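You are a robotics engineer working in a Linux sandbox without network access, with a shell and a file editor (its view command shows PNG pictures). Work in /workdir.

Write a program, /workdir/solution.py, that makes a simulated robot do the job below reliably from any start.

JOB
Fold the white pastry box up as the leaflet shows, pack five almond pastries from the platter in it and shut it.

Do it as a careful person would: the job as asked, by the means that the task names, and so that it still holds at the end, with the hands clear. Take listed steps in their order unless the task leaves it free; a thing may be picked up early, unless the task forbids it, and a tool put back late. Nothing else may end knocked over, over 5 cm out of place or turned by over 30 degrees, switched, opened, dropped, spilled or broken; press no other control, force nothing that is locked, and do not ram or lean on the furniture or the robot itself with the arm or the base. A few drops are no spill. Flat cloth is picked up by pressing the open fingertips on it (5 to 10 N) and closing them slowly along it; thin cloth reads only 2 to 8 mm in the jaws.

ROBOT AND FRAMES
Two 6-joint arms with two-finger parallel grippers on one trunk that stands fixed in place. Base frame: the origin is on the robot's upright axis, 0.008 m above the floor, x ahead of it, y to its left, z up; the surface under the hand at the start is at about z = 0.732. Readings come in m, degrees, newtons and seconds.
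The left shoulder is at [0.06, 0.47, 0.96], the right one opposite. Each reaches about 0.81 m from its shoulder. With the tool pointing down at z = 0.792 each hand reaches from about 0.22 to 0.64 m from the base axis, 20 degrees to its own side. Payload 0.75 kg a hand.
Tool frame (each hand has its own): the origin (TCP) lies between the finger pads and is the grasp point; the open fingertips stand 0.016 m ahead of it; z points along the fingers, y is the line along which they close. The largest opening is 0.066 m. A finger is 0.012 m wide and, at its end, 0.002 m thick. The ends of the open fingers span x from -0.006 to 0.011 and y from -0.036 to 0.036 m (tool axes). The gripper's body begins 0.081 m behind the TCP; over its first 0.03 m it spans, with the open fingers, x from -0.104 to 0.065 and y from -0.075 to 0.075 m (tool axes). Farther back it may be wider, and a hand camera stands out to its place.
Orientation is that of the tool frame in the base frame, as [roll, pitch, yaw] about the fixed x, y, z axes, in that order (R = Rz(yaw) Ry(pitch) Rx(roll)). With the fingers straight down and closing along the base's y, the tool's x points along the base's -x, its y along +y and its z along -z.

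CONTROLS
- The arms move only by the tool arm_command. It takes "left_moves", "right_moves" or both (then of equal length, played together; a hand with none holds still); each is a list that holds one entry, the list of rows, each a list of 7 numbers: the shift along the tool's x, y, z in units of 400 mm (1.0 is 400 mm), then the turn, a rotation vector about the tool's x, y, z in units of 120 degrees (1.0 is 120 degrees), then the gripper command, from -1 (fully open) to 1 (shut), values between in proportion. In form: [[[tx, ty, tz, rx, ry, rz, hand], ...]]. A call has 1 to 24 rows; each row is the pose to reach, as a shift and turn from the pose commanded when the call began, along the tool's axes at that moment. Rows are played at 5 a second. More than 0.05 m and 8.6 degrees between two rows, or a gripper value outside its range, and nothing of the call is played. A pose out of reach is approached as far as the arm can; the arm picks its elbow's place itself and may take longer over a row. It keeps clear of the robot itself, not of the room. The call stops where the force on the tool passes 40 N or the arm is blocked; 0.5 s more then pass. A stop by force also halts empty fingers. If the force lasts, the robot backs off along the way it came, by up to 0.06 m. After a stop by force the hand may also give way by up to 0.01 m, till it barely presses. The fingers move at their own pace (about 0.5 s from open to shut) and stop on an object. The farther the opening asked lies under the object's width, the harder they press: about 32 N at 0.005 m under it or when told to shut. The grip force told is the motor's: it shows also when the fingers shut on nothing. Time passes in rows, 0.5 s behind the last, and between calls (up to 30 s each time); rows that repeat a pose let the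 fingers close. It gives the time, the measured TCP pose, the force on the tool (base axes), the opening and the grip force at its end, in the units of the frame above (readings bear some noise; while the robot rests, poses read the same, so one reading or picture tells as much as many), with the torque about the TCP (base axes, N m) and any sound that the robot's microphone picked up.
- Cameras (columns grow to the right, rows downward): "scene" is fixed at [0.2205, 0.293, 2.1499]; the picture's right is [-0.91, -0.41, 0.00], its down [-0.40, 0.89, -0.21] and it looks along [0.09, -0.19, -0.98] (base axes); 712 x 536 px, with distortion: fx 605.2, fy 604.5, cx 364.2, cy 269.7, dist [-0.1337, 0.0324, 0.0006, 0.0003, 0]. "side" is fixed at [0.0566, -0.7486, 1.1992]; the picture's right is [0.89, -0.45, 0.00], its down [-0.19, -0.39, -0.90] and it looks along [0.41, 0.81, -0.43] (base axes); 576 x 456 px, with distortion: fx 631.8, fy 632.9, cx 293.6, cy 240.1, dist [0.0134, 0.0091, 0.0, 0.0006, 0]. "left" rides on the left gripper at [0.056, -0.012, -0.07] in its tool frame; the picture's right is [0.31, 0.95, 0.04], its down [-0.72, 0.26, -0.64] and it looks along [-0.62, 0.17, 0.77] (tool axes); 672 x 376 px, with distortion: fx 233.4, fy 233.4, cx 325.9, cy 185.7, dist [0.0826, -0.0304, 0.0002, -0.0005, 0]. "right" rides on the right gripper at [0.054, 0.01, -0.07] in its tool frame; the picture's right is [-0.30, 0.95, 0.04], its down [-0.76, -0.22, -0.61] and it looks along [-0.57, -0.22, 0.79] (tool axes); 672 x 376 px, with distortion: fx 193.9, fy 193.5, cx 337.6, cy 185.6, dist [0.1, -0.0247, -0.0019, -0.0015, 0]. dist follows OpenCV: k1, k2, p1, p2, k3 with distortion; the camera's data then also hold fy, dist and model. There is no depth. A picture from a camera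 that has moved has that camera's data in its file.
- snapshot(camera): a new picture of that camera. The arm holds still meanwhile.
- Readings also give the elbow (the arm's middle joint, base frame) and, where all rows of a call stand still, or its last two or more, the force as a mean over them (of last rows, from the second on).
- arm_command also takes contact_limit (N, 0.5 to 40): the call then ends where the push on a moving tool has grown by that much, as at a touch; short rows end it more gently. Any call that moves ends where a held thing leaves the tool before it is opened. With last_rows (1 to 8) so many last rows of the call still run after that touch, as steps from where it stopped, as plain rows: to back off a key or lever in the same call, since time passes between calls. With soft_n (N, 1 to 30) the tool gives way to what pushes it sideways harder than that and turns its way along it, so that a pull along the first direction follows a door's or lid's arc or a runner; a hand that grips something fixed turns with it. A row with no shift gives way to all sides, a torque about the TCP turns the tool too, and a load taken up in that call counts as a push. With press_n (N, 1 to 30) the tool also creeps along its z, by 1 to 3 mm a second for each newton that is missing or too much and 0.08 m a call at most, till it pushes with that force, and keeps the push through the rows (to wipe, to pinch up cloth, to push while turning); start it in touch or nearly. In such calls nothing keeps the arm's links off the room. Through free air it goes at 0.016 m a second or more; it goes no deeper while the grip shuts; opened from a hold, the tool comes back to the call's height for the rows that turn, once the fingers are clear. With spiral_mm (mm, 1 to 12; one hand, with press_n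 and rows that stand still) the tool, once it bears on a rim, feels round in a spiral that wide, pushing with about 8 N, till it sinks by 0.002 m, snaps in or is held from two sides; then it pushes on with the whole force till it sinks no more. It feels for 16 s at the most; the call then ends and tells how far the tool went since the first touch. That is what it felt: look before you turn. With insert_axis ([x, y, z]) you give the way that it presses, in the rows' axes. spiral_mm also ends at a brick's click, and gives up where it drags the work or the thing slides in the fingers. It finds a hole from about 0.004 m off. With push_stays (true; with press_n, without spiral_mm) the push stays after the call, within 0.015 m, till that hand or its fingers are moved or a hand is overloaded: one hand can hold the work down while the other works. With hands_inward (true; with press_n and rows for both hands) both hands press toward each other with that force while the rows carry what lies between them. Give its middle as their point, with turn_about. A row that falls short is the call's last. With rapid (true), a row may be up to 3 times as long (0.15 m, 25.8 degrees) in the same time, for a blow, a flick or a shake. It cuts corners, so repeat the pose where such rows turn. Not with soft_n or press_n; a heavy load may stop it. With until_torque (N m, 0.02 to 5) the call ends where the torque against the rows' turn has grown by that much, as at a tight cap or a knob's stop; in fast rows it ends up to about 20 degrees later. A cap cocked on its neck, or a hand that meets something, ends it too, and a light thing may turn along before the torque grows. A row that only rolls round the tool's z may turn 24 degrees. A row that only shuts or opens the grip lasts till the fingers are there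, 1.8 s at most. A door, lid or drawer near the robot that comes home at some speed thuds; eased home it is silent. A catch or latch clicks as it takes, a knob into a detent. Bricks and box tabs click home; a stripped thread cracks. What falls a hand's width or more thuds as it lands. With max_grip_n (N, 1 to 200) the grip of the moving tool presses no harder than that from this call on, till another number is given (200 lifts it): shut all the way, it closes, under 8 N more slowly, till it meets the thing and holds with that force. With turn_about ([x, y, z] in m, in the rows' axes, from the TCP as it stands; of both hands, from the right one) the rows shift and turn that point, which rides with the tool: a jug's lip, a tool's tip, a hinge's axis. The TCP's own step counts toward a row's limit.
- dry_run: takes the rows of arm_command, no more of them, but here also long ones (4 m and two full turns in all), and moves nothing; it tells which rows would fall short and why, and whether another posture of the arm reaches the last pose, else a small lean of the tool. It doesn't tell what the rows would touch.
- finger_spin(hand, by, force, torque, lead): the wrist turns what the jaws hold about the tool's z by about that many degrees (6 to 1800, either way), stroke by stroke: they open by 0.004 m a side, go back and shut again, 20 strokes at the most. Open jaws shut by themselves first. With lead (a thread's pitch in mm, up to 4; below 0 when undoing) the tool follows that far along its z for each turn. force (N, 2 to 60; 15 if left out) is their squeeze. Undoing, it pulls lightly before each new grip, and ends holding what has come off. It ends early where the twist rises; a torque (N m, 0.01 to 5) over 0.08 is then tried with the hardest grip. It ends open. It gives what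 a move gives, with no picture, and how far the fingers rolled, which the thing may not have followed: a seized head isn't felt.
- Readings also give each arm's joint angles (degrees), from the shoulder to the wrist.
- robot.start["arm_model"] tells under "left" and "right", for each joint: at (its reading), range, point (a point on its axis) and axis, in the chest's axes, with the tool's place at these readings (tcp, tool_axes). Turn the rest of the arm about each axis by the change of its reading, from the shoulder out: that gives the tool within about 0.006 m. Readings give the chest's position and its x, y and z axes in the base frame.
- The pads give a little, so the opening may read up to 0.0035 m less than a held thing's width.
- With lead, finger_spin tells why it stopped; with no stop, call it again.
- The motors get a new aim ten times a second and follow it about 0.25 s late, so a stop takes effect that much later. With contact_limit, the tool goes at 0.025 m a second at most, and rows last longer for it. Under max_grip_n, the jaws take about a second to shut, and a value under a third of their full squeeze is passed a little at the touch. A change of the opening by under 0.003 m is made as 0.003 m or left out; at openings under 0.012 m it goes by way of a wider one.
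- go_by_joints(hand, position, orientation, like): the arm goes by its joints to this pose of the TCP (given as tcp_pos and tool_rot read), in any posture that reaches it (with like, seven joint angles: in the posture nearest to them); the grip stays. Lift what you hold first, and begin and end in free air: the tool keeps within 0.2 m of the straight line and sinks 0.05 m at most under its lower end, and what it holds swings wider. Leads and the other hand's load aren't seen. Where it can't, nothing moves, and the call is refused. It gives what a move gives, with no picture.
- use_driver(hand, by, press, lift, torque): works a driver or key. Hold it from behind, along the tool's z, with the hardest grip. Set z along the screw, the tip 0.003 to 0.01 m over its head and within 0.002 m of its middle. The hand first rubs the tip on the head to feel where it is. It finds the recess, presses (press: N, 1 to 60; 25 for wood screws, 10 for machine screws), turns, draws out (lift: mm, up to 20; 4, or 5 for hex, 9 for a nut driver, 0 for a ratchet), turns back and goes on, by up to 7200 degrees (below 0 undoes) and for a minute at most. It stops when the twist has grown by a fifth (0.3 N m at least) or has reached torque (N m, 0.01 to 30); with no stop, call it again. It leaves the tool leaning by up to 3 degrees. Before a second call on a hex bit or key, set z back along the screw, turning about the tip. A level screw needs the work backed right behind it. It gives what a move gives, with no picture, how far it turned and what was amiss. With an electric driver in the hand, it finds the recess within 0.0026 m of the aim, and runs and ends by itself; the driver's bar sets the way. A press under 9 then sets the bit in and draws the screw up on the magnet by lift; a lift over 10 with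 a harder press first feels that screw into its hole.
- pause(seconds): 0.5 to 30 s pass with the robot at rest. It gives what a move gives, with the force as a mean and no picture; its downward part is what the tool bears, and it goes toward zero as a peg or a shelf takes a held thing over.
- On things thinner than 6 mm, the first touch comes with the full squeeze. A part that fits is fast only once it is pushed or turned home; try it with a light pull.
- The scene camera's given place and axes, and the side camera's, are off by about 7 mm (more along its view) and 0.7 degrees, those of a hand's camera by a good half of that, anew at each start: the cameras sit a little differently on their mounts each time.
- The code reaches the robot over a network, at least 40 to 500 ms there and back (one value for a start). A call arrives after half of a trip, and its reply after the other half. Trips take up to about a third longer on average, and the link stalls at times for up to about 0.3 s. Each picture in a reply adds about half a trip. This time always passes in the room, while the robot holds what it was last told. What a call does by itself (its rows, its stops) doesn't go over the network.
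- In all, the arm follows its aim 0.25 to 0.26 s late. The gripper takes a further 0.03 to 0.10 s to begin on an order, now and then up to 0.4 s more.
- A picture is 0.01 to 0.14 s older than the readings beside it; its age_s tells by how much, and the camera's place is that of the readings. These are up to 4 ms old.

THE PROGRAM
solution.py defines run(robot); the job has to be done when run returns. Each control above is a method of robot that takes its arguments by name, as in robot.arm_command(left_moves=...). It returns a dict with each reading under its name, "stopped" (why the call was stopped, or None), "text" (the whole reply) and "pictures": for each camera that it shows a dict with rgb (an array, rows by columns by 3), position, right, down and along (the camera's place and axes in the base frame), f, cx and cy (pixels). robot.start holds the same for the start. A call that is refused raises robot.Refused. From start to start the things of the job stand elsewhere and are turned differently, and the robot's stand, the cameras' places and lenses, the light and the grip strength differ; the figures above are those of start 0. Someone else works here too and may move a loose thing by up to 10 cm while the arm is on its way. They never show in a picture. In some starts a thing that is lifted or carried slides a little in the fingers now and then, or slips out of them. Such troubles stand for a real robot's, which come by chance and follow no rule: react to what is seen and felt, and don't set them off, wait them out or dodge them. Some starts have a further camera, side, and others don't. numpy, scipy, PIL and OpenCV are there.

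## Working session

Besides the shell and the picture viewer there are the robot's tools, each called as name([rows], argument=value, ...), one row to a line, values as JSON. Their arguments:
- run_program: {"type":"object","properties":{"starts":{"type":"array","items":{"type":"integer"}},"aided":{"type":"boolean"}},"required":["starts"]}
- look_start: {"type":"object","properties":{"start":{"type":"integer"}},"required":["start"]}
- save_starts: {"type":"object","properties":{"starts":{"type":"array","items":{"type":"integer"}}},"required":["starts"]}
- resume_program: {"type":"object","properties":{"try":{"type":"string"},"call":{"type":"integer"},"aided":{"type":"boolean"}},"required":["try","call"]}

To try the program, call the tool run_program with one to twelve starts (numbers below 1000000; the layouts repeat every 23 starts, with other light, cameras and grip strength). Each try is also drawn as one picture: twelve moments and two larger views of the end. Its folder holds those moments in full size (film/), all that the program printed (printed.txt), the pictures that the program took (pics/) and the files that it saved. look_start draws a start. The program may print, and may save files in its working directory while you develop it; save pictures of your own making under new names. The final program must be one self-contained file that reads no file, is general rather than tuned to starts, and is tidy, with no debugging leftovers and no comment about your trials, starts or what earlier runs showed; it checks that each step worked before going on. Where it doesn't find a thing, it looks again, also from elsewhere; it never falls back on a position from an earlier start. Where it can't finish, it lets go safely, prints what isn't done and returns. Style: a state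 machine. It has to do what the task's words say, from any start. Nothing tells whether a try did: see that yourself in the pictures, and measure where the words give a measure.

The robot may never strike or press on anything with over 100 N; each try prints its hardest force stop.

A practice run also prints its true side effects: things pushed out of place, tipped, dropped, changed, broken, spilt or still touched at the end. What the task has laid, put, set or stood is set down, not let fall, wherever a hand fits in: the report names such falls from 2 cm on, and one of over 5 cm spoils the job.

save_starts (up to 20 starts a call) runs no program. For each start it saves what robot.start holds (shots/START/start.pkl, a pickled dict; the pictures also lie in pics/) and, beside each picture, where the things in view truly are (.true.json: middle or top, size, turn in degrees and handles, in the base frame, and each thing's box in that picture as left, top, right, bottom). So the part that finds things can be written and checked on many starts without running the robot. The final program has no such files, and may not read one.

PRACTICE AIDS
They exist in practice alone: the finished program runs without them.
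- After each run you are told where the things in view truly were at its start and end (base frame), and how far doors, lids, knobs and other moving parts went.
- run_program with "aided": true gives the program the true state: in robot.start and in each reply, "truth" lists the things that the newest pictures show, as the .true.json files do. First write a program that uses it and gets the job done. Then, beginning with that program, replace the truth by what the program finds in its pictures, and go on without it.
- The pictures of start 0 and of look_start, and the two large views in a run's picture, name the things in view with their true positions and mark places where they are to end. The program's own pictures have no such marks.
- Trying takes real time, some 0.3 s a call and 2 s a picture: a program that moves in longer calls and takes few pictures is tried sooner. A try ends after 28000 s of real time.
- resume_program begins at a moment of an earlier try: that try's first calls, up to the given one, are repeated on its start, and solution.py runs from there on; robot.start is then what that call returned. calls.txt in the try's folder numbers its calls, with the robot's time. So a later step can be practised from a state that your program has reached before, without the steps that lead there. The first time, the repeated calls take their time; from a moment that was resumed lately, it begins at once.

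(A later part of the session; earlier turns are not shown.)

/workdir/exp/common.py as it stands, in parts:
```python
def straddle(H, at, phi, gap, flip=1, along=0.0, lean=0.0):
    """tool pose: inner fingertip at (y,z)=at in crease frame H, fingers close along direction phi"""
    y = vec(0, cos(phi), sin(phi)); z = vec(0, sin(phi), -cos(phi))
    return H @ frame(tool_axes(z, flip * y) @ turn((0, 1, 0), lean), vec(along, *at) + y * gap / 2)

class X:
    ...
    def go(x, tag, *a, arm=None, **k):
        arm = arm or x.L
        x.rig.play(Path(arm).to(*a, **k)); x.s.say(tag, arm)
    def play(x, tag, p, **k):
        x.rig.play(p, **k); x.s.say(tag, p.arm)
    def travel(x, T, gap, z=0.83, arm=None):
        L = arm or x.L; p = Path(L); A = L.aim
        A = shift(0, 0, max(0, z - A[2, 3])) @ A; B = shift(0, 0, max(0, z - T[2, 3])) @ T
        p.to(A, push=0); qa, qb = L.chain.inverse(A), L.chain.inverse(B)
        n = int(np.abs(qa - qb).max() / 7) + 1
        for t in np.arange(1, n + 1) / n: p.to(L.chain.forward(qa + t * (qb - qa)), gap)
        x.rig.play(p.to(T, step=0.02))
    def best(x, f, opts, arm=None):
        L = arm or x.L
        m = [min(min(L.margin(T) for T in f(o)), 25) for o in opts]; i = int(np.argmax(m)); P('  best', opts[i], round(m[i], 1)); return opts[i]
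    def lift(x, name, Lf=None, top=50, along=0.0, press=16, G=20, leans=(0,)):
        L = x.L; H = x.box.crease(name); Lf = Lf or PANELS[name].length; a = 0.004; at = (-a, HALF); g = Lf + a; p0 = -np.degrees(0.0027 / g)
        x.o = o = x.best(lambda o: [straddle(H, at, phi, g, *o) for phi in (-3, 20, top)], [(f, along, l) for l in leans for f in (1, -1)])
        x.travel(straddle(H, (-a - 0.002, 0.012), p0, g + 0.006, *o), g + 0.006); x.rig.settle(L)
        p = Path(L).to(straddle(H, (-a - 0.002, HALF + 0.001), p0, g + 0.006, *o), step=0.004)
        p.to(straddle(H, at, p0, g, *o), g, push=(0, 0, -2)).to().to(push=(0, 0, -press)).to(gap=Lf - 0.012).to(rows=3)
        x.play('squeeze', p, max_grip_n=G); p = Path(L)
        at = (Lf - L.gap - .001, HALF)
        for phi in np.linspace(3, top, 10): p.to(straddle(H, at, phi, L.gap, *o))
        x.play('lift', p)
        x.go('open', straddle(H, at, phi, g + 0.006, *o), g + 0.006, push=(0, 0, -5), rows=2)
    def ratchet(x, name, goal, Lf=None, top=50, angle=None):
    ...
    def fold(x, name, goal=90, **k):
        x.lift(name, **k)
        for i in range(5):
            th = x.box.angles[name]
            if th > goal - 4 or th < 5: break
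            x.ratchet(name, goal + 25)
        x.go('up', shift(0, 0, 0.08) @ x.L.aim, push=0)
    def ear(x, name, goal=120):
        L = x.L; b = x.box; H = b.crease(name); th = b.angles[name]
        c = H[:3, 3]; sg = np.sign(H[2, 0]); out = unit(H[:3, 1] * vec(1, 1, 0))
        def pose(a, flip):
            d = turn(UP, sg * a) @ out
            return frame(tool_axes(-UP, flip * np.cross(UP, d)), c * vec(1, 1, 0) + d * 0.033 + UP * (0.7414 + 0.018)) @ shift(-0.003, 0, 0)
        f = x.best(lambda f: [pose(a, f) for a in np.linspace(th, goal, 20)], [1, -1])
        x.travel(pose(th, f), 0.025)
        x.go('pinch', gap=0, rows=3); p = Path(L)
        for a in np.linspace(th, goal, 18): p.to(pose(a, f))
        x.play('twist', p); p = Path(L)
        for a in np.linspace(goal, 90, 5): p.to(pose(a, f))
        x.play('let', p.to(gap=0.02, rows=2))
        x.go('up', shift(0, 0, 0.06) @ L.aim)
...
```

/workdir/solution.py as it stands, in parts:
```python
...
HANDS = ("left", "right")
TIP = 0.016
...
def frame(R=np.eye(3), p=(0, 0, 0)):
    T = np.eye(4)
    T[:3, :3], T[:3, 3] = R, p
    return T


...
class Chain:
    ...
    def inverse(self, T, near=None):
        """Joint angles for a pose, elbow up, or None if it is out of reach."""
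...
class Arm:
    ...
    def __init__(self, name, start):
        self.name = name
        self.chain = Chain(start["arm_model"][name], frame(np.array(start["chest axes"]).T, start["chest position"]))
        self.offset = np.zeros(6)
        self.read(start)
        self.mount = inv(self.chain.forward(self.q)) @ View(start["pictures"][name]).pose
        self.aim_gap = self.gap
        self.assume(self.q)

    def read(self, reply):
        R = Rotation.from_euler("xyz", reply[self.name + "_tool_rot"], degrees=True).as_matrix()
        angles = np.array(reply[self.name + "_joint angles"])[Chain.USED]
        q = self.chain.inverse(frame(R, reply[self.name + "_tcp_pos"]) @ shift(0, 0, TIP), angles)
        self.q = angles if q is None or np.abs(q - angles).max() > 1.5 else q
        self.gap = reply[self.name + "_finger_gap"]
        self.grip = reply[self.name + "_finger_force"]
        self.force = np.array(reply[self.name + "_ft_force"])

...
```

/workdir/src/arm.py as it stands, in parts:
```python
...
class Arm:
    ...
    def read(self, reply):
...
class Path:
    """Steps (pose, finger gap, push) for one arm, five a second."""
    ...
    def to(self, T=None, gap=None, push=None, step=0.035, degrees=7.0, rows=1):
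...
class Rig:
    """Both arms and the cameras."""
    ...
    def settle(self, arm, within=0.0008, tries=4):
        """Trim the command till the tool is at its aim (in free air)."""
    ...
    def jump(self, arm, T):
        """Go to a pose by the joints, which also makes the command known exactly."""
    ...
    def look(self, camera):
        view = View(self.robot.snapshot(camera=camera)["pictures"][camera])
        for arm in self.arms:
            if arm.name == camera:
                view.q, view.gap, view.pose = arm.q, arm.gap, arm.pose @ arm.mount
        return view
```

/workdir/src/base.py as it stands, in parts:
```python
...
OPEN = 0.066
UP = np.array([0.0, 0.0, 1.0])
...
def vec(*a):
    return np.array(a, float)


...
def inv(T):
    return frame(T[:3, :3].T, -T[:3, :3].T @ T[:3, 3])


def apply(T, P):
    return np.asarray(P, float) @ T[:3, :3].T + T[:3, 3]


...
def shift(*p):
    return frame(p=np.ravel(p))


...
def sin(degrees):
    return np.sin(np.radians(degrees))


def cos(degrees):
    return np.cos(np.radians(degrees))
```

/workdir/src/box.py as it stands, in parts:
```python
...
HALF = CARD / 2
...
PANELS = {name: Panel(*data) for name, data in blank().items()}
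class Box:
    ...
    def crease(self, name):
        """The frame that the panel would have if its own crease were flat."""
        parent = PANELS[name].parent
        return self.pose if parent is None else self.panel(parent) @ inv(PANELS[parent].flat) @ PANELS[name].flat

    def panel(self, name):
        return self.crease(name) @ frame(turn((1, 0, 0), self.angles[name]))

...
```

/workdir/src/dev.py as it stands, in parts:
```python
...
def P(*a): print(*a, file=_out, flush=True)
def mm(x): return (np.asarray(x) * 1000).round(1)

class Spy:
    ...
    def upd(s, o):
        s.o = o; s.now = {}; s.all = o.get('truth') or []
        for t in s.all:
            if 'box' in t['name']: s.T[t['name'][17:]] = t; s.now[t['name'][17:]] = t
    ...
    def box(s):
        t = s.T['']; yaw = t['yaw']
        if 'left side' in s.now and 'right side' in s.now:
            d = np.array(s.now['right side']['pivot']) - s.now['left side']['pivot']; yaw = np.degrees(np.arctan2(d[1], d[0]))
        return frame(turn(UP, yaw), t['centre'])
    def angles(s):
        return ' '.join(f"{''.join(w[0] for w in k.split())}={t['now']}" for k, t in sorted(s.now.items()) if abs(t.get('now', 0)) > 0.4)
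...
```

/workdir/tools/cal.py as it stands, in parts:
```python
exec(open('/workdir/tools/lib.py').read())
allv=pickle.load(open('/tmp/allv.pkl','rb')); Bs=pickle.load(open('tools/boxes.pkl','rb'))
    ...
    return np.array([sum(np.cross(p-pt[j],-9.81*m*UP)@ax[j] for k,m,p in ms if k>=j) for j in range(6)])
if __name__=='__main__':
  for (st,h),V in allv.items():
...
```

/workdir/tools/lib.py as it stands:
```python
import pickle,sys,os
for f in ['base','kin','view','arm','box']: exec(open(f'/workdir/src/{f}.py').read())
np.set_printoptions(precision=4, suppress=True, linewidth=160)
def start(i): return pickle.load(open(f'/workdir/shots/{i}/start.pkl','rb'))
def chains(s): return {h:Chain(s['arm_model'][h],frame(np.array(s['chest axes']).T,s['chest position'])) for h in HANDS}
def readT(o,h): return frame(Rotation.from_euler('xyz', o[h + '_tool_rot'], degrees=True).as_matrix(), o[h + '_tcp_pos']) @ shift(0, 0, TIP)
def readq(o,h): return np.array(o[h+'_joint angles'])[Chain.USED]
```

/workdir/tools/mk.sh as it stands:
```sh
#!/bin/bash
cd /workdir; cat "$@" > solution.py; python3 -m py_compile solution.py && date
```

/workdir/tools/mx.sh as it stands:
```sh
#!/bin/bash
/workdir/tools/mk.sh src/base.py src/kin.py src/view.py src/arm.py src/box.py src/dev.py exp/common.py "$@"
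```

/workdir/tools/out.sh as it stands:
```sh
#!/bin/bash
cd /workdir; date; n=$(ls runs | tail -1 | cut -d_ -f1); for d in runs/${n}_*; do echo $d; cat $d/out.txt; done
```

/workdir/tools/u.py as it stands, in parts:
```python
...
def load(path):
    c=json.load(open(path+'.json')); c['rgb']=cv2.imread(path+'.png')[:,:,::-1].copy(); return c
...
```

```bash
cd /workdir && tools/out.sh
```

```text
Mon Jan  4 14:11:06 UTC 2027
runs/010_start2
  best (1, 0.0, 0) 21.6
  6 squeeze   l[-134.8    2.4    0.4] err[-0.5  0.8 -0.2][ 0.5  0.1 -0.4] F[-7  6 26] M[-0.  -0.1  0.1] g50.9/17.6 B[411 199 741]0/0 
  7 lift      l[-123.9    1.3   17.5] err[ 1.8  0.9 -3.9][-0.4 -0.2  0.2] F[-4  2 15] M[-0.  -0.4  0. ] g36.5/0.1 B[411 199 741]-1/0 
  8 open      l[-129.4    0.5   25.8] err[-1.   0.1  1.1][ 0.   0.8 -0.1] F[ 8 -3  2] M[ 0.   0.3 -0.1] g57.6/0.0 B[411 199 741]0/0 
  9 up        l[-127.     0.5  103.2] err[ 1.5  0.1 -1.5][ 0.2  0.4 -0.2] F[ 0  1 -6] M[ 0.  -0.3  0. ] g59.3/0.1 B[411 199 741]0/0 
  best (1, 0.0, 0) 11.6
 17 squeeze   l[135.4   2.1   2.2] err[-1.2  1.4  1.7][ 0.2  0.  -0.3] F[1 0 5] M[-0.1 -0.5 -0. ] g38.6/1.5 B[409 200 741]-1/0 
 18 lift      l[128.7   0.5  15.5] err[-4.5  0.8 -1.2][-0.   0.5  0.4] F[-1 -2 19] M[0.2 0.3 0.3] g36.0/0.1 B[412 201 741]-1/0 
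 19 open      l[135.2   0.3  24.4] err[-1.7  0.6  0.7][0.1 0.4 0.2] F[-2  1 -4] M[ 0.3 -0.2  0.2] g59.3/0.1 B[415 201 742]-1/0 
 20 up        l[134.9  -1.1 109.1] err[2.  0.2 5.4][-0.3 -0.4  0.4] F[-1  0 -5] M[-0.1  0.1 -0.3] g59.3/0.2 B[419 202 742]-1/0 rs=0.7
  best -1 23.3
 23 pinch     l[137.9 117.   22. ] err[ 0.7 -0.6  4.6][-0.4 -0.2 -0. ] F[0 0 2] M[-0.1  0.1  0. ] g0.7/0.0 B[419 202 742]-1/0 rs=0.7
 25 twist     l[112.2  71.8  23.4] err[ 1.3 -1.   6. ][-0.5 -0.4  0.1] F[-13   6   3] M[-0.  -0.3 -0.1] g0.7/0.2 B[419 202 742]-1/0 rs=0.7
 26 let       l[108.4  87.1  21.4] err[ 1.4 -0.7  4. ][-0.3 -0.1  0.3] F[ 8 -4 -6] M[-0.1 -0.1  0. ] g19.7/0.0 B[419 202 742]-1/0 rs=0.7
 27 up        l[108.9  87.7  82.3] err[ 1.9 -0.1  4.9][-0.2 -0.3  0.2] F[ 0 -1 -6] M[-0.  -0.2 -0. ] g19.7/0.0 B[419 202 742]-1/0 rs=0.7
  best -1 22.7
 30 pinch     l[-137.   118.2   20.7] err[-0.6 -1.4  3.3][-0.5 -0.4 -0.1] F[0 0 4] M[-0.  0.  0.] g0.0/0.0 B[419 202 742]-1/0 
 31 twist     l[-137.   118.2   20.7] err[-0.6 -1.4  3.3][-0.5 -0.4 -0.1] F[0 0 4] M[-0. -0. -0.] g0.0/0.1 B[419 202 742]-1/0 
 32 let       l[-137.   118.2   20.7] err[-0.6 -1.4  3.3][-0.5 -0.4 -0.1] F[0 0 4] M[-0. -0.  0.] g19.9/0.0 B[419 202 742]-1/0 
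 33 up        l[-136.4  117.9   79.8] err[-0.  -1.8  2.4][-0.1  0.   0.2] F[ 0  0 -6] M[-0.2 -0.2  0. ] g19.9/0.0 B[419 202 742]-1/0 
  best 1 25
 35 pinch     l[-138.8 -124.1   20.4] err[-1.4 -0.2  3. ][-0.3  0.1  0.4] F[ 2 -2  4] M[0.2 0.2 0. ] g0.0/0.0 B[419 202 742]-1/0 rs=0.7
 36 twist     l[-138.8 -124.1   20.4] err[-1.4 -0.2  3. ][-0.3  0.1  0.4] F[ 3 -2  4] M[0.2 0.2 0. ] g0.0/0.0 B[419 202 742]-1/0 rs=0.7
 37 let       l[-138.8 -123.9   20.2] err[-1.4 -0.1  2.8][-0.2  0.1  0.5] F[0 2 3] M[0.2 0.2 0. ] g19.9/0.0 B[419 202 742]-1/0 rs=0.7
 38 up        l[-138.5 -124.5   81.1] err[-0.5 -1.4  3.7][-0.4  0.1  0.4] F[-1  0 -6] M[-0.2 -0.2 -0. ] g19.9/0.1 B[419 202 742]-1/0 
```

```bash
cd /workdir && python3 - <<'EOF'
s=open('exp/common.py').read()
s=s.replace("; x.rig.settle(L)","")
s=s.replace("""        for phi in np.linspace(3, top, 10): p.to(straddle(H, at, phi, L.gap, *o))
        x.play('lift', p)
""","""        P(x.st(name))
        for phi in (8, 16, 24, 35, top):
            p = Path(L)
            for f in np.linspace(p0, phi, 6)[1:]: p.to(straddle(H, at, f, L.gap, *o))
            x.rig.play(p); p0 = phi; P(x.st(name))
            if L.grip < 3: break
""")
s=s.replace("    def lift(","""    def st(x, name):
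        L = x.L; b = x.box; f = x.o[0]; tips = apply(L.pose, [[0.003, f * L.gap / 2, 0], [0.003, -f * L.gap / 2, 0]])
        return f"     th{b.angles[name]} out{mm(apply(inv(b.panel(name)),tips[0]))[1:]} in{mm(apply(inv(b.crease(name)),tips[1]))[1:]} G{L.grip} F{L.force[2]:.0f} M{np.dot(x.s.o['left_torque'],b.crease(name)[:3,0]):.2f}"
    def lift(""")
s=s.replace("        c = H[:3, 3]; sg","        if abs(H[2, 0]) < 0.9: return\n        c = H[:3, 3]; sg")
open('exp/common.py','w').write(s)
EOF
cat > exp/e4.py <<'EOF'
def run(robot):
    x=X(robot)
    for n in('near side','far side','near wing'): x.fold(n); x.rig.look('side')
    for n in('far back ear','near back ear','near front ear'): x.ear(n)
    x.rig.look('side')
EOF
tools/mx.sh exp/e4.py
```

```text
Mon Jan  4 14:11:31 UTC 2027
```

run_program(starts=[2], aided=true)

```text
start 2: the program crashed; ended at 16 s after 5 calls; force stops 1, the hardest at 40 N; side effects: the hand isn't clear of pillow box; picture: runs/011_start2/film.png
truly, at the start (base frame, m): white pastry box middle [0.411, 0.2, 0.741], turned 0.0 degrees; almond pastry middle [0.442, -0.242, 0.756], turned -24.0 degrees; white pastry box inside top [0.411, 0.201, 0.743], turned 0.0 degrees; almond pastry middle [0.414, -0.311, 0.756], turned 137.0 degrees; almond pastry middle [0.486, -0.195, 0.756], turned -28.0 degrees; almond pastry middle [0.548, -0.107, 0.756], turned -23.0 degrees; almond pastry middle [0.532, -0.158, 0.756], turned 157.0 degrees; white pastry box left front ear middle [0.274, 0.083, 0.741], turned to -0.0 degrees (shut 90.0, open 0.0); white pastry box front wall middle [0.41, 0.083, 0.741], turned to -0.0 degrees (shut 90.0, open 0.0); white pastry box wall top middle [0.41, 0.055, 0.741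], turned to -0.0 degrees (shut 90.0, open 0.0); white pastry box left side middle [0.275, 0.201, 0.741], turned to 0.0 degrees (shut 90.0, open 0.0); white pastry box inner wall middle [0.41, 0.028, 0.741], turned to -0.0 degrees (shut 90.0, open 0.0); platter middle [0.49, -0.202, 0.745], turned 145.0 degrees; white pastry box left back ear middle [0.276, 0.316, 0.741], turned to 0.0 degrees (shut 90.0, open 0.0); white pastry box back wall middle [0.412, 0.316, 0.741], turned to -0.0 degrees (shut 90.0, open 0.0); white pastry box right front ear middle [0.546, 0.081, 0.741], turned to -0.0 degrees (shut 90.0, open 0.0)
truly, at the end (base frame, m): white pastry box middle [0.417, 0.2, 0.741], turned 0.0 degrees; almond pastry middle [0.442, -0.242, 0.756], turned -24.0 degrees; white pastry box inside top [0.417, 0.202, 0.743], turned 0.0 degrees; almond pastry middle [0.414, -0.311, 0.756], turned 137.0 degrees; almond pastry middle [0.486, -0.195, 0.756], turned -28.0 degrees; almond pastry middle [0.548, -0.107, 0.756], turned -23.0 degrees; almond pastry middle [0.532, -0.158, 0.756], turned 157.0 degrees; white pastry box left side middle [0.281, 0.199, 0.742], turned to 0.6 degrees (shut 90.0, open 0.0); white pastry box left back ear middle [0.28, 0.315, 0.742], turned to 0.0 degrees (shut 90.0, open 0.0); white pastry box left front ear middle [0.282, 0.082, 0.742], turned to 0.0 degrees (shut 90.0, open 0.0); white pastry box back wall middle [0.416, 0.316, 0.741], turned to 0.0 degrees (shut 90.0, open 0.0); white pastry box front wall middle [0.418, 0.084, 0.741], turned to 0.2 degrees (shut 90.0, open 0.0); white pastry box wall top middle [0.418, 0.056, 0.742], turned to -0.0 degrees (shut 90.0, open 0.0); white pastry box inner wall middle [0.418,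 0.029, 0.742], turned to -0.0 degrees (shut 90.0, open 0.0); white pastry box left lid wing middle [0.29, 0.43, 0.741], turned to 0.0 degrees (shut 90.0, open 0.0); white pastry box lid middle [0.416, 0.427, 0.741], turned to -0.0 degrees (shut 90.0, open 0.0)
truly, parts that move: white pastry box left front ear turns from 90 (shut) to 0 (open) degrees: -0 at the start, -0 to -0 on the way, 0 at the end; white pastry box front wall turns from 90 (shut) to 0 (open) degrees: -0 at the start, -0 to 0.2 on the way, 0.2 at the end; white pastry box wall top turns from 90 (shut) to 0 (open) degrees: -0 at the start, -0 to -0 on the way, -0 at the end; white pastry box left side turns from 90 (shut) to 0 (open) degrees: 0 at the start, 0 to 3.4 on the way, 0.6 at the end; white pastry box inner wall turns from 90 (shut) to 0 (open) degrees: -0 at the start, -0 to -0 on the way, -0 at the end; white pastry box left back ear turns from 90 (shut) to 0 (open) degrees: 0 at the start, 0 to 0 on the way, 0 at the end; white pastry box back wall turns from 90 (shut) to 0 (open) degrees: -0 at the start, -0 to -0 on the way, 0 at the end; white pastry box right front ear turns from 90 (shut) to 0 (open) degrees: -0 at the start, -0 to -0 on the way, -0 at the end
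Traceback (most recent call last):
  File "solution.py", line 572, in run
    for n in('near side','far side','near wing'): x.fold(n); x.rig.look('side')
                                                  ~~~~~~^^^
  File "solution.py", line 548, in fold
    x.lift(name, **k)
    ~~~~~~^^^^^^^^^^^
  File "solution.py", line 526, in lift
    x.rig.play(p); p0 = phi; P(x.st(name))
    ~~~~~~~~~~^^^
  File "solution.py", line 333, in play
    raise Trouble(str(reply["stopped"]))
<run_path>.Trouble: stopped in row 4 (left hand): the force on the tool passed its limit at 40 N (the readings are from after the stop); the commanded pose is now the measured one
```

```bash
cd /workdir && tools/out.sh
```

```text
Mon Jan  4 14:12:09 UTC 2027
runs/011_start2
  best (1, 0.0, 0) 21.6
  4 squeeze   l[-135.6    0.4    0.4] err[-2.2  1.2 -0.2][ 0.3  0.  -0.7] F[-4  1 25] M[ 0.2 -0.1 -0.1] g49.9/18.2 B[410 199 741]-1/0 
     th-0.0 out[49.  -1.3] in[-0.8  1.2] G18.2 F25 M-0.10
   ! 5 stopped in row 4 (left hand): the force on the tool passed its limit at 40 N (the readings are from after the stop); the commanded pose is now the measured one
```

```bash
cd /workdir && python3 - <<'EOF'
import json,glob
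seen={}
for f in sorted(glob.glob('shots/*/pics/*.true.json')):
    d=json.load(open(f)); d=d if isinstance(d,list) else d.get('things',d)
    for t in d:
        if 'box' in t['name'] and t['name'] not in seen: seen[t['name']]=t
for k,t in seen.items(): print(k[17:],{a:b for a,b in t.items() if a in('size','shut','open','kind','handle','handles')})
print(seen['white pastry box left side'])
EOF
ls runs/009_start2/film runs/011_start2/film; python3 -c "
from PIL import Image
import glob
print(Image.open(sorted(glob.glob('/workdir/runs/009_start2/film/*'))[5]).size)"
```

```text
 {'size': [0.223, 0.183, 0.003]}
inside {'size': [0.196, 0.146]}
front wall {}
wall top {}
left side {}
left front ear {'handles': [[0.266, -0.007, 0.733]]}
inner wall {'handles': [[0.395, -0.046, 0.733]]}
back wall {}
right side {}
right front ear {'handles': [[0.524, 0.01, 0.733]]}
left back ear {'handles': [[0.243, 0.349, 0.751]]}
left lid wing {'handles': [[0.25, 0.405, 0.737]]}
right back ear {'handles': [[0.45, 0.246, 0.748]]}
{'name': 'white pastry box left side', 'centre': [0.247, 0.132, 0.733], 'moves': 'turns', 'axis': [-0.07, 1.0, 0.0], 'pivot': [0.272, 0.134, 0.733], 'now': 0.0, 'shut_open': [90.0, 0.0], 'box': [315, -106, 509, 0]}
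runs/009_start2/film:
00_0s.png
01_7s.png
02_22s.png
03_38s.png
04_48s.png
05_65s.png
06_70s.png
07_85s.png
08_97s.png
09_113s.png
10_130s.png
11_143s.png

runs/011_start2/film:
00_0s.png
01_0s.png
02_1s.png
03_1s.png
04_1s.png
05_1s.png
06_14s.png
07_14s.png
08_14s.png
09_14s.png
10_16s.png
11_16s.png
(640, 400)
```

View /workdir/runs/009_start2/film.png

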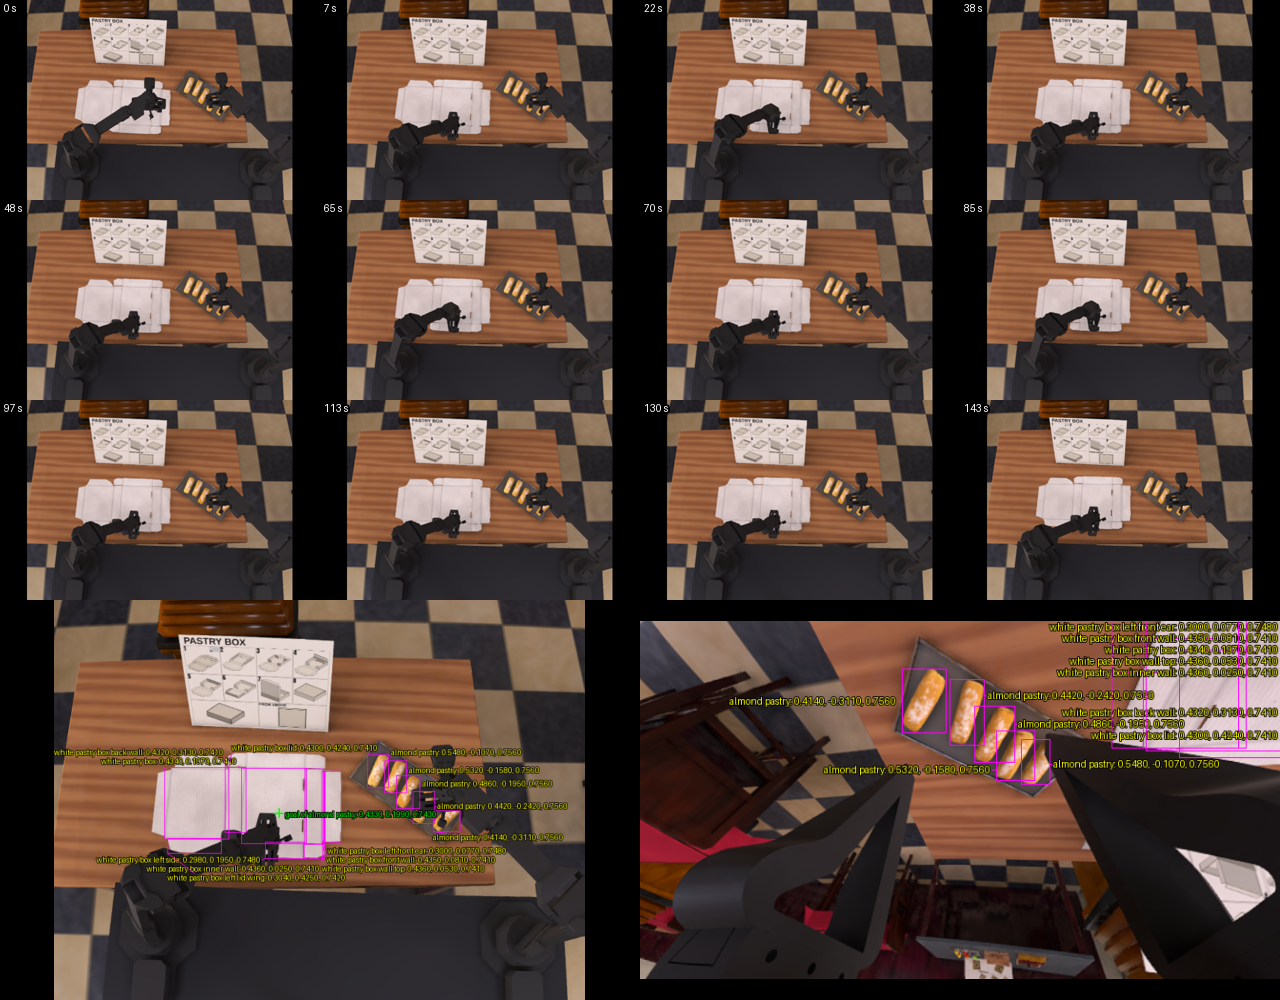

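```bash
cd /workdir && cat > exp/e5.py <<'EOF'
def run(robot):
    x=X(robot); L=x.L
    for name,a,press,G,rows,step in (('near side',.004,16,20,1,2.2),('near side',.004,12,20,5,2.2),('far side',.004,12,20,2,2.5),('near wing',.004,12,20,2,2.5),('far wing',.004,10,22,2,2.5),('flap',.004,12,22,2,2.5)):
      try:
        Lf=PANELS[name].length; x.rig.look('scene'); P(name,a,press,G)
        H=x.box.crease(name); at=(-a,HALF); g=Lf+a; p0=-np.degrees(0.0027/g)
        x.o=o=x.best(lambda o:[straddle(H,at,phi,g,*o) for phi in(-3,20,45)],[(f,0,0) for f in(1,-1)])
        x.travel(straddle(H,(-a-0.002,0.012),p0,g+0.006,*o),g+0.006)
        p=Path(L).to(straddle(H,(-a-0.002,HALF+0.001),p0,g+0.006,*o),step=0.004)
        p.to(straddle(H,at,p0,g,*o),g,push=(0,0,-2)).to().to(push=-press*UP).to()
        x.rig.play(p.to(gap=Lf-0.012).to(rows=3),max_grip_n=G); x.rig.look('scene'); P(x.st(name),L.force)
        at=(Lf-L.gap-.001,HALF); phi=p0
        while phi<(10 if rows==1 else 40) and L.grip>3:
            p=Path(L)
            for i in range(rows): phi+=step; p.to(straddle(H,at,phi,L.gap,*o))
            x.rig.play(p); P(x.st(name),L.force,mm(x.box.pose[:2,3]).round())
        x.rig.play(Path(L).to(straddle(H,at,phi,g+.006,*o),g+.006,push=-3*UP,rows=2)); P(x.st(name))
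      except Trouble as e: P(x.st(name),L.force); x.rig.jump(L,shift(0,0,.03)@L.pose)
    x.go('up',shift(0,0,.05)@L.aim,push=0)
EOF
tools/mx.sh exp/e5.py
```

```text
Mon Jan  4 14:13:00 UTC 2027
```

run_program(starts=[2], aided=true)

```text
start 2: the program crashed; ended at 16 s after 6 calls; force stops 0; side effects: pillow box is still touched; pillow box left side is still touched; picture: runs/012_start2/film.png
truly, at the start (base frame, m): white pastry box middle [0.411, 0.2, 0.741], turned 0.0 degrees; almond pastry middle [0.442, -0.242, 0.756], turned -24.0 degrees; white pastry box inside top [0.411, 0.201, 0.743], turned 0.0 degrees; almond pastry middle [0.414, -0.311, 0.756], turned 137.0 degrees; almond pastry middle [0.486, -0.195, 0.756], turned -28.0 degrees; almond pastry middle [0.548, -0.107, 0.756], turned -23.0 degrees; almond pastry middle [0.532, -0.158, 0.756], turned 157.0 degrees; white pastry box left front ear middle [0.274, 0.083, 0.741], turned to -0.0 degrees (shut 90.0, open 0.0); white pastry box front wall middle [0.41, 0.083, 0.741], turned to -0.0 degrees (shut 90.0, open 0.0); white pastry box wall top middle [0.41, 0.055, 0.741], turned to -0.0 degrees (shut 90.0, open 0.0); white pastry box left side middle [0.275, 0.201, 0.741], turned to 0.0 degrees (shut 90.0, open 0.0); white pastry box inner wall middle [0.41, 0.028, 0.741], turned to -0.0 degrees (shut 90.0, open 0.0); platter middle [0.49, -0.202, 0.745], turned 145.0 degrees; white pastry box left back ear middle [0.276, 0.316, 0.741], turned to 0.0 degrees (shut 90.0, open 0.0); white pastry box back wall middle [0.412, 0.316, 0.741], turned to -0.0 degrees (shut 90.0, open 0.0); white pastry box right front ear middle [0.546, 0.081, 0.741], turned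 to -0.0 degrees (shut 90.0, open 0.0)
truly, at the end (base frame, m): white pastry box middle [0.41, 0.199, 0.741], turned -1.0 degrees; almond pastry middle [0.442, -0.242, 0.756], turned -24.0 degrees; white pastry box inside top [0.41, 0.201, 0.743], turned -1.0 degrees; almond pastry middle [0.414, -0.311, 0.756], turned 137.0 degrees; almond pastry middle [0.486, -0.195, 0.756], turned -28.0 degrees; almond pastry middle [0.548, -0.107, 0.756], turned -23.0 degrees; almond pastry middle [0.532, -0.158, 0.756], turned 157.0 degrees; white pastry box left side middle [0.274, 0.201, 0.741], turned to -0.0 degrees (shut 90.0, open 0.0); white pastry box left back ear middle [0.275, 0.316, 0.741], turned to 0.0 degrees (shut 90.0, open 0.0); white pastry box left front ear middle [0.273, 0.083, 0.741], turned to 0.0 degrees (shut 90.0, open 0.0); white pastry box back wall middle [0.411, 0.315, 0.741], turned to 0.0 degrees (shut 90.0, open 0.0); white pastry box front wall middle [0.409, 0.083, 0.741], turned to 0.0 degrees (shut 90.0, open 0.0); white pastry box wall top middle [0.409, 0.055, 0.741], turned to -0.0 degrees (shut 90.0, open 0.0); white pastry box inner wall middle [0.408, 0.028, 0.741], turned to -0.0 degrees (shut 90.0, open 0.0); white pastry box left lid wing middle [0.287, 0.431, 0.741], turned to 0.0 degrees (shut 90.0, open 0.0); white pastry box lid middle [0.413, 0.426, 0.741], turned to -0.0 degrees (shut 90.0, open 0.0)
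truly, parts that move: white pastry box left front ear turns from 90 (shut) to 0 (open) degrees: -0 at the start, -0 to -0 on the way, 0 at the end; white pastry box front wall turns from 90 (shut) to 0 (open) degrees: -0 at the start, -0 to -0 on the way, 0 at the end; white pastry box wall top turns from 90 (shut) to 0 (open) degrees: -0 at the start, -0 to -0 on the way, -0 at the end; white pastry box left side turns from 90 (shut) to 0 (open) degrees: 0 at the start, 0 to 0 on the way, -0 at the end; white pastry box inner wall turns from 90 (shut) to 0 (open) degrees: -0 at the start, -0 to -0 on the way, -0 at the end; white pastry box left back ear turns from 90 (shut) to 0 (open) degrees: 0 at the start, 0 to 0 on the way, 0 at the end; white pastry box back wall turns from 90 (shut) to 0 (open) degrees: -0 at the start, -0 to -0 on the way, 0 at the end; white pastry box right front ear turns from 90 (shut) to 0 (open) degrees: -0 at the start, -0 to -0 on the way, -0 at the end
Traceback (most recent call last):
  File "solution.py", line 580, in run
    x.rig.play(p.to(gap=Lf-0.012).to(rows=3),max_grip_n=G); x.rig.look('scene'); P(x.st(name),L.force)
                                                                                   ~~~~^^^^^^
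  File "solution.py", line 513, in st
    return f"     th{b.angles[name]} out{mm(apply(inv(b.panel(name)),tips[0]))[1:]} in{mm(apply(inv(b.crease(name)),tips[1]))[1:]} G{L.grip} F{L.force[2]:.0f} M{np.dot(x.s.o['left_torque'],b.crease(name)[:3,0]):.2f}"
                                                                                                                                                                        ~~~~~^^^^^^^^^^^^^^^
KeyError: 'left_torque'
```

```bash
cd /workdir && tools/out.sh
```

```text
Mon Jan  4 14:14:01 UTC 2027
runs/012_start2
near side 0.004 16 20
  best (1, 0, 0) 24.9
```

```bash
cd /workdir && sed -i 's/s.o = o; s.now = {}/s.o = {**s.__dict__.get("o", {}), **o}; s.now = {}/' src/dev.py && cat > tools/mock.py <<'EOF'
"""ideal-kinematics mock: catches python errors only"""
import sys,os,pickle,runpy,json,copy
exec(open('/workdir/tools/lib.py').read())
class Mock:
    class Refused(Exception): pass
    def __init__(s,i):
        s.start=start(i); s.c=chains(s.start); s.T={h:readT(s.start,h)@shift(0,0,-TIP) for h in HANDS}; s.g={h:.066 for h in HANDS}; s.t=0; s.n=0
        d=json.load(open(f'/workdir/shots/{i}/pics/000_scene.true.json')); s.truth=d if isinstance(d,list) else d['things']; s.start['truth']=s.truth
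    def rep(s):
        s.n+=1; o=dict(stopped=None,text='',truth=s.truth,time_s=s.t)
        for h in HANDS:
            T=s.T[h]; q=s.c[h].inverse(T@shift(0,0,TIP))
            o.update({h+'_tcp_pos':T[:3,3].tolist(),h+'_tool_rot':Rotation.from_matrix(T[:3,:3]).as_euler('xyz',degrees=True).tolist(),h+'_joint angles':np.insert(q,2,0).tolist(),h+'_finger_gap':s.g[h],h+'_finger_force':10.,h+'_ft_force':[0,0,10.],h+'_torque':[0,0,0.]})
        return o
    def arm_command(s,left_moves=None,right_moves=None,**k):
        for h,m in zip(HANDS,(left_moves,right_moves)):
            if m:
                assert len(m[0])<=24; r=np.array(m[0][-1]); n=len(m[0])
                s.T[h]=s.T[h]@frame(Rotation.from_rotvec(r[3:6]*120,degrees=True).as_matrix(),r[:3]*.4); s.g[h]=(1-r[6])*.033
        s.t+=n*.2+.8; return s.rep()
    def go_by_joints(s,hand,position,orientation,like=None):
        s.T[hand]=frame(Rotation.from_euler('xyz',orientation,degrees=True).as_matrix(),position); s.t+=2; return s.rep()
    def pause(s,seconds): s.t+=seconds; return s.rep()
    def snapshot(s,camera): s.t+=.4; return dict(pictures={camera:s.start['pictures'][camera]},text='',stopped=None,truth=s.truth)
if __name__=='__main__':
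    os.makedirs('/tmp/mock',exist_ok=True); os.chdir('/tmp/mock'); m=Mock(int(sys.argv[1]) if len(sys.argv)>1 else 2)
    runpy.run_path('/workdir/solution.py')['run'](m); print('mock ok',m.n,'calls',round(m.t),'s')
EOF
tools/mx.sh exp/e5.py; python3 tools/mock.py 2>&1 | tail -5
```

```text
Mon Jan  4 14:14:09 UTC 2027
mock ok 69 calls 136 s
```

run_program(starts=[2], aided=true)

```text
start 2: the program ran to its end; ended at 125 s after 51 calls; force stops 0; side effects: none; picture: runs/013_start2/film.png
truly, at the start (base frame, m): white pastry box middle [0.411, 0.2, 0.741], turned 0.0 degrees; almond pastry middle [0.442, -0.242, 0.756], turned -24.0 degrees; white pastry box inside top [0.411, 0.201, 0.743], turned 0.0 degrees; almond pastry middle [0.414, -0.311, 0.756], turned 137.0 degrees; almond pastry middle [0.486, -0.195, 0.756], turned -28.0 degrees; almond pastry middle [0.548, -0.107, 0.756], turned -23.0 degrees; almond pastry middle [0.532, -0.158, 0.756], turned 157.0 degrees; white pastry box left front ear middle [0.274, 0.083, 0.741], turned to -0.0 degrees (shut 90.0, open 0.0); white pastry box front wall middle [0.41, 0.083, 0.741], turned to -0.0 degrees (shut 90.0, open 0.0); white pastry box wall top middle [0.41, 0.055, 0.741], turned to -0.0 degrees (shut 90.0, open 0.0); white pastry box left side middle [0.275, 0.201, 0.741], turned to 0.0 degrees (shut 90.0, open 0.0); white pastry box inner wall middle [0.41, 0.028, 0.741], turned to -0.0 degrees (shut 90.0, open 0.0); platter middle [0.49, -0.202, 0.745], turned 145.0 degrees; white pastry box left back ear middle [0.276, 0.316, 0.741], turned to 0.0 degrees (shut 90.0, open 0.0); white pastry box back wall middle [0.412, 0.316, 0.741], turned to -0.0 degrees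 (shut 90.0, open 0.0); white pastry box right front ear middle [0.546, 0.081, 0.741], turned to -0.0 degrees (shut 90.0, open 0.0)
truly, at the end (base frame, m): white pastry box middle [0.421, 0.184, 0.741], turned -1.0 degrees; almond pastry middle [0.442, -0.242, 0.756], turned -24.0 degrees; white pastry box inside top [0.421, 0.186, 0.743], turned -1.0 degrees; almond pastry middle [0.414, -0.311, 0.756], turned 137.0 degrees; almond pastry middle [0.486, -0.195, 0.756], turned -28.0 degrees; almond pastry middle [0.548, -0.107, 0.756], turned -23.0 degrees; almond pastry middle [0.532, -0.158, 0.756], turned 157.0 degrees; white pastry box lid flap middle [0.424, 0.518, 0.741], turned to 0.0 degrees (shut 90.0, open 0.0); white pastry box lid middle [0.423, 0.411, 0.741], turned to -0.0 degrees (shut 90.0, open 0.0); white pastry box right lid wing middle [0.549, 0.414, 0.741], turned to 0.0 degrees (shut 90.0, open 0.0); white pastry box left lid wing middle [0.297, 0.416, 0.741], turned to 0.0 degrees (shut 90.0, open 0.0); white pastry box back wall middle [0.422, 0.3, 0.741], turned to 0.0 degrees (shut 90.0, open 0.0); white pastry box right back ear middle [0.558, 0.299, 0.741], turned to 0.1 degrees (shut 90.0, open 0.0); white pastry box left back ear middle [0.286, 0.301, 0.742], turned to 0.2 degrees (shut 90.0, open 0.0); platter middle [0.49, -0.202, 0.745], turned 145.0 degrees; white pastry box inner wall middle [0.419, 0.013, 0.741], turned to 0.0 degrees (shut 90.0, open 0.0)
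truly, parts that move: white pastry box left front ear turns from 90 (shut) to 0 (open) degrees: -0 at the start, -0 to -0 on the way, 0 at the end; white pastry box front wall turns from 90 (shut) to 0 (open) degrees: -0 at the start, -0 to -0 on the way, 0 at the end; white pastry box wall top turns from 90 (shut) to 0 (open) degrees: -0 at the start, -0 to -0 on the way, -0 at the end; white pastry box left side turns from 90 (shut) to 0 (open) degrees: 0 at the start, 0 to 13.1 on the way, 0 at the end; white pastry box inner wall turns from 90 (shut) to 0 (open) degrees: -0 at the start, -0 to -0 on the way, 0 at the end; white pastry box left back ear turns from 90 (shut) to 0 (open) degrees: 0 at the start, 0 to 0.2 on the way, 0.2 at the end; white pastry box back wall turns from 90 (shut) to 0 (open) degrees: -0 at the start, -0.1 to -0 on the way, 0 at the end; white pastry box right front ear turns from 90 (shut) to 0 (open) degrees: -0 at the start, -0 to -0 on the way, 0 at the end
```

```bash
cd /workdir && tools/out.sh
```

```text
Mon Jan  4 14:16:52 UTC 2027
runs/013_start2
near side 0.004 16 20
  best (1, 0, 0) 24.9
     th0.0 out[48.9 -1.3] in[-0.4  1.2] G18.2 F24 M-0.12 [-5.6  2.6 24.3]
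     th2.2 out[48.9 -0.9] in[2.1 1.4] G17.5 F23 M-0.73 [-7.9  4.4 23.2] [411. 199.]
     th4.4 out[49.2 -1.2] in[2.6 1.2] G17.1 F19 M-0.73 [-6.2  5.2 19. ] [411. 199.]
     th6.5 out[49.1 -1. ] in[2.4 1.5] G16.8 F21 M-0.79 [-6.7  6.6 21. ] [411. 199.]
     th8.7 out[49.  -1.2] in[2.2 1.3] G17.0 F21 M-0.79 [-9.4  6.3 20.9] [411. 199.]
     th10.8 out[49.  -1.1] in[2.2 1.5] G16.9 F20 M-0.82 [-7.4  5.7 20.2] [411. 199.]
     th13.1 out[48.9 -1.2] in[2.1 1.5] G16.2 F20 M-0.89 [-7.5  5.5 20.2] [411. 199.]
     th0.0 out[60.8 12.5] in[2.4 1.9] G0.2 F-2 M0.11
near side 0.004 12 20
  best (1, 0, 0) 24.7
     th0.1 out[49.1 -1.4] in[2.9 1. ] G20.6 F17 M-0.40 [-6.6  4.1 17.4]
     th-0.0 out[45.4  7.5] in[7.9 1.9] G0.0 F15 M-0.41 [-4.3  4.1 15. ] [412. 198.]
     th-0.0 out[66.6 10.4] in[7.8 1.8] G0.0 F-1 M0.13
far side 0.004 12 20
  best (1, 0, 0) 10.0
     th-0.0 out[48.1 -1.2] in[9.3 0.8] G4.1 F4 M-0.18 [14.9 -7.1  4.4]
     th-0.0 out[47.8  1.4] in[9.6 0.7] G1.9 F9 M-0.55 [ 9.3 -5.6  9.1] [412. 196.]
     th0.0 out[66.7  2.6] in[6.6 0.8] G1.4 F8 M0.10
near wing 0.004 12 20
  best (1, 0, 0) 11.3
     th0.1 out[41.1 -2. ] in[0.4 0.4] G18.2 F20 M0.02 [-3.9  0.4 19.7]
     th6.1 out[41.2 -1.7] in[6.8 1.3] G11.2 F9 M-0.56 [-6.3  3.1  9.4] [418. 194.]
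     th0.0 out[35.9  4.6] in[6.9 0.9] G0.0 F11 M-0.36 [-8.4  1.5 10.6] [418. 194.]
     th0.0 out[57.9  7.4] in[6.7 1.1] G0.4 F-4 M0.21
far wing 0.004 10 22
  best (1, 0, 0) 12.7
     th0.9 out[40.8 -2.3] in[6.7 0.2] G9.0 F10 M-0.60 [14.2 -0.7 10.5]
     th0.0 out[38.6  0.5] in[7.9 0.1] G1.5 F6 M-0.48 [ 9.5 -0.4  5.8] [419. 191.]
     th0.0 out[56.4  1.4] in[4.7 0.5] G1.0 F7 M0.12
flap 0.004 12 22
  best (1, 0, 0) 25
     th0.9 out[40.8 -2.7] in[4.4 0.1] G16.6 F16 M-0.24 [ 0.2  4.3 15.9]
     th5.9 out[40.7 -2.5] in[7.1 0.9] G10.0 F5 M-0.42 [8.4 3.5 5.4] [421. 190.]
     th0.0 out[37.8  3.9] in[8.7 0.6] G0.1 F4 M-0.14 [10.   2.4  4.5] [421. 190.]
     th0.0 out[63.3  8.1] in[12.   2.3] G0.1 F-5 M0.06
 51 up        l[ -1.9 351.9  53.6] err[ 0.9  0.5 -1.2][-0.1  0.4 -0. ] F[-1  0 -8] M[ 0.1 -0.2 -0. ] g51.6/0.0 B[421 184 741]-1/0 
```

```bash
cd /workdir
cat > exp/e5.py <<'EOF'
def run(robot):
    x=X(robot); L=x.L
    for name in('near side','far side','near wing','far wing','flap'):
     for press in(10,14,18):
      try:
        Lf=PANELS[name].length; x.rig.look('scene'); P(name,press)
        if x.box.angles[name]>2: break
        H=x.box.crease(name); a=0.013; at=(-a,HALF); g=Lf+a; p0=-np.degrees(0.0027/g); wide=min(OPEN,g+.006); at0=-a+(g+.006-wide)-.002
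        x.o=o=x.best(lambda o:[straddle(H,at,phi,g,*o) for phi in(-3,20,45)],[(f,0,0) for f in(1,-1)])
        x.travel(straddle(H,(at0,0.012),p0,wide,*o),wide)
        p=Path(L).to(straddle(H,(at0,HALF+0.001),p0,wide,*o),step=0.004)
        p.to(straddle(H,at,p0,g,*o),g,push=(0,0,-2)).to().to(push=-press*UP).to()
        x.rig.play(p.to(gap=g-0.007).to(push=-press*(UP+0.35*H[:3,1])).to(),max_grip_n=24); x.rig.look('scene'); P(x.st(name),L.force)
        for ths in((2.5,5,7.5,10),(12.5,15,17.5),(20,22.5,25),(28,31,34,37,40)):
            p=Path(L)
            for th in ths:
                a=max(0.004,0.013-0.009*th/22)
                e=vec(Lf*cos(th)+.001*sin(th)+a,Lf*sin(th)-.001*cos(th)-HALF); phi=np.degrees(np.arctan2(e[1],e[0]))
                p.to(straddle(H,(-a,HALF),phi,np.hypot(*e),*o),np.hypot(*e)-.007)
            x.rig.play(p); P(x.st(name),L.force,mm(x.box.pose[:2,3]).round())
            if L.grip<3: break
        x.rig.play(Path(L).to(straddle(H,(-a,HALF),phi,wide,*o),wide,push=-3*UP,rows=3)); P(x.st(name))
      except Trouble as e: P(x.st(name),L.force); x.rig.jump(L,shift(0,0,.03)@L.pose)
    x.go('up',shift(0,0,.05)@L.aim,push=0)
EOF
sed -i "s/; P('  best', opts\[i\], round(m\[i\], 1))/; m[i] < 3 and P('  best', opts[i], round(m[i], 1))/" exp/common.py
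tools/mx.sh exp/e5.py; python3 tools/mock.py 2>&1 | tail -5
```

```text
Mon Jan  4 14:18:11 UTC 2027
mock ok 111 calls 253 s
```

run_program(starts=[2], aided=true)

```text
start 2: the program ran to its end; ended at 243 s after 111 calls; force stops 0; side effects: none; picture: runs/014_start2/film.png
truly, at the start (base frame, m): white pastry box middle [0.411, 0.2, 0.741], turned 0.0 degrees; almond pastry middle [0.442, -0.242, 0.756], turned -24.0 degrees; white pastry box inside top [0.411, 0.201, 0.743], turned 0.0 degrees; almond pastry middle [0.414, -0.311, 0.756], turned 137.0 degrees; almond pastry middle [0.486, -0.195, 0.756], turned -28.0 degrees; almond pastry middle [0.548, -0.107, 0.756], turned -23.0 degrees; almond pastry middle [0.532, -0.158, 0.756], turned 157.0 degrees; white pastry box left front ear middle [0.274, 0.083, 0.741], turned to -0.0 degrees (shut 90.0, open 0.0); white pastry box front wall middle [0.41, 0.083, 0.741], turned to -0.0 degrees (shut 90.0, open 0.0); white pastry box wall top middle [0.41, 0.055, 0.741], turned to -0.0 degrees (shut 90.0, open 0.0); white pastry box left side middle [0.275, 0.201, 0.741], turned to 0.0 degrees (shut 90.0, open 0.0); white pastry box inner wall middle [0.41, 0.028, 0.741], turned to -0.0 degrees (shut 90.0, open 0.0); platter middle [0.49, -0.202, 0.745], turned 145.0 degrees; white pastry box left back ear middle [0.276, 0.316, 0.741], turned to 0.0 degrees (shut 90.0, open 0.0); white pastry box back wall middle [0.412, 0.316, 0.741], turned to -0.0 degrees (shut 90.0, open 0.0); white pastry box right front ear middle [0.546, 0.081, 0.741], turned to -0.0 degrees (shut 90.0, open 0.0)
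truly, at the end (base frame, m): white pastry box middle [0.407, 0.17, 0.741], turned 1.0 degrees; almond pastry middle [0.442, -0.242, 0.756], turned -24.0 degrees; white pastry box inside top [0.407, 0.171, 0.743], turned 1.0 degrees; almond pastry middle [0.414, -0.311, 0.756], turned 137.0 degrees; almond pastry middle [0.486, -0.195, 0.756], turned -28.0 degrees; almond pastry middle [0.548, -0.107, 0.756], turned -23.0 degrees; almond pastry middle [0.532, -0.158, 0.756], turned 157.0 degrees; white pastry box lid flap middle [0.399, 0.503, 0.741], turned to 0.1 degrees (shut 90.0, open 0.0); white pastry box lid middle [0.402, 0.397, 0.741], turned to 0.0 degrees (shut 90.0, open 0.0); white pastry box right lid wing middle [0.528, 0.403, 0.742], turned to 0.5 degrees (shut 90.0, open 0.0); white pastry box left lid wing middle [0.276, 0.397, 0.742], turned to 0.4 degrees (shut 90.0, open 0.0); white pastry box back wall middle [0.404, 0.286, 0.741], turned to -0.0 degrees (shut 90.0, open 0.0); white pastry box right back ear middle [0.54, 0.289, 0.741], turned to 0.0 degrees (shut 90.0, open 0.0); white pastry box left back ear middle [0.269, 0.282, 0.742], turned to 0.0 degrees (shut 90.0, open 0.0); platter middle [0.49, -0.202, 0.745], turned 145.0 degrees; white pastry box inner wall middle [0.411, -0.002, 0.741], turned to -0.0 degrees (shut 90.0, open 0.0)
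truly, parts that move: white pastry box left front ear turns from 90 (shut) to 0 (open) degrees: -0 at the start, -0 to -0 on the way, 0 at the end; white pastry box front wall turns from 90 (shut) to 0 (open) degrees: -0 at the start, -0 to 0.2 on the way, 0.1 at the end; white pastry box wall top turns from 90 (shut) to 0 (open) degrees: -0 at the start, -0 to -0 on the way, -0 at the end; white pastry box left side turns from 90 (shut) to 0 (open) degrees: 0 at the start, 0 to 16.4 on the way, 0.8 at the end; white pastry box inner wall turns from 90 (shut) to 0 (open) degrees: -0 at the start, -0 to -0 on the way, -0 at the end; white pastry box left back ear turns from 90 (shut) to 0 (open) degrees: 0 at the start, 0 to 0.1 on the way, 0 at the end; white pastry box back wall turns from 90 (shut) to 0 (open) degrees: -0 at the start, -0.2 to 0.1 on the way, -0 at the end; white pastry box right front ear turns from 90 (shut) to 0 (open) degrees: -0 at the start, -0 to -0 on the way, 0 at the end
```

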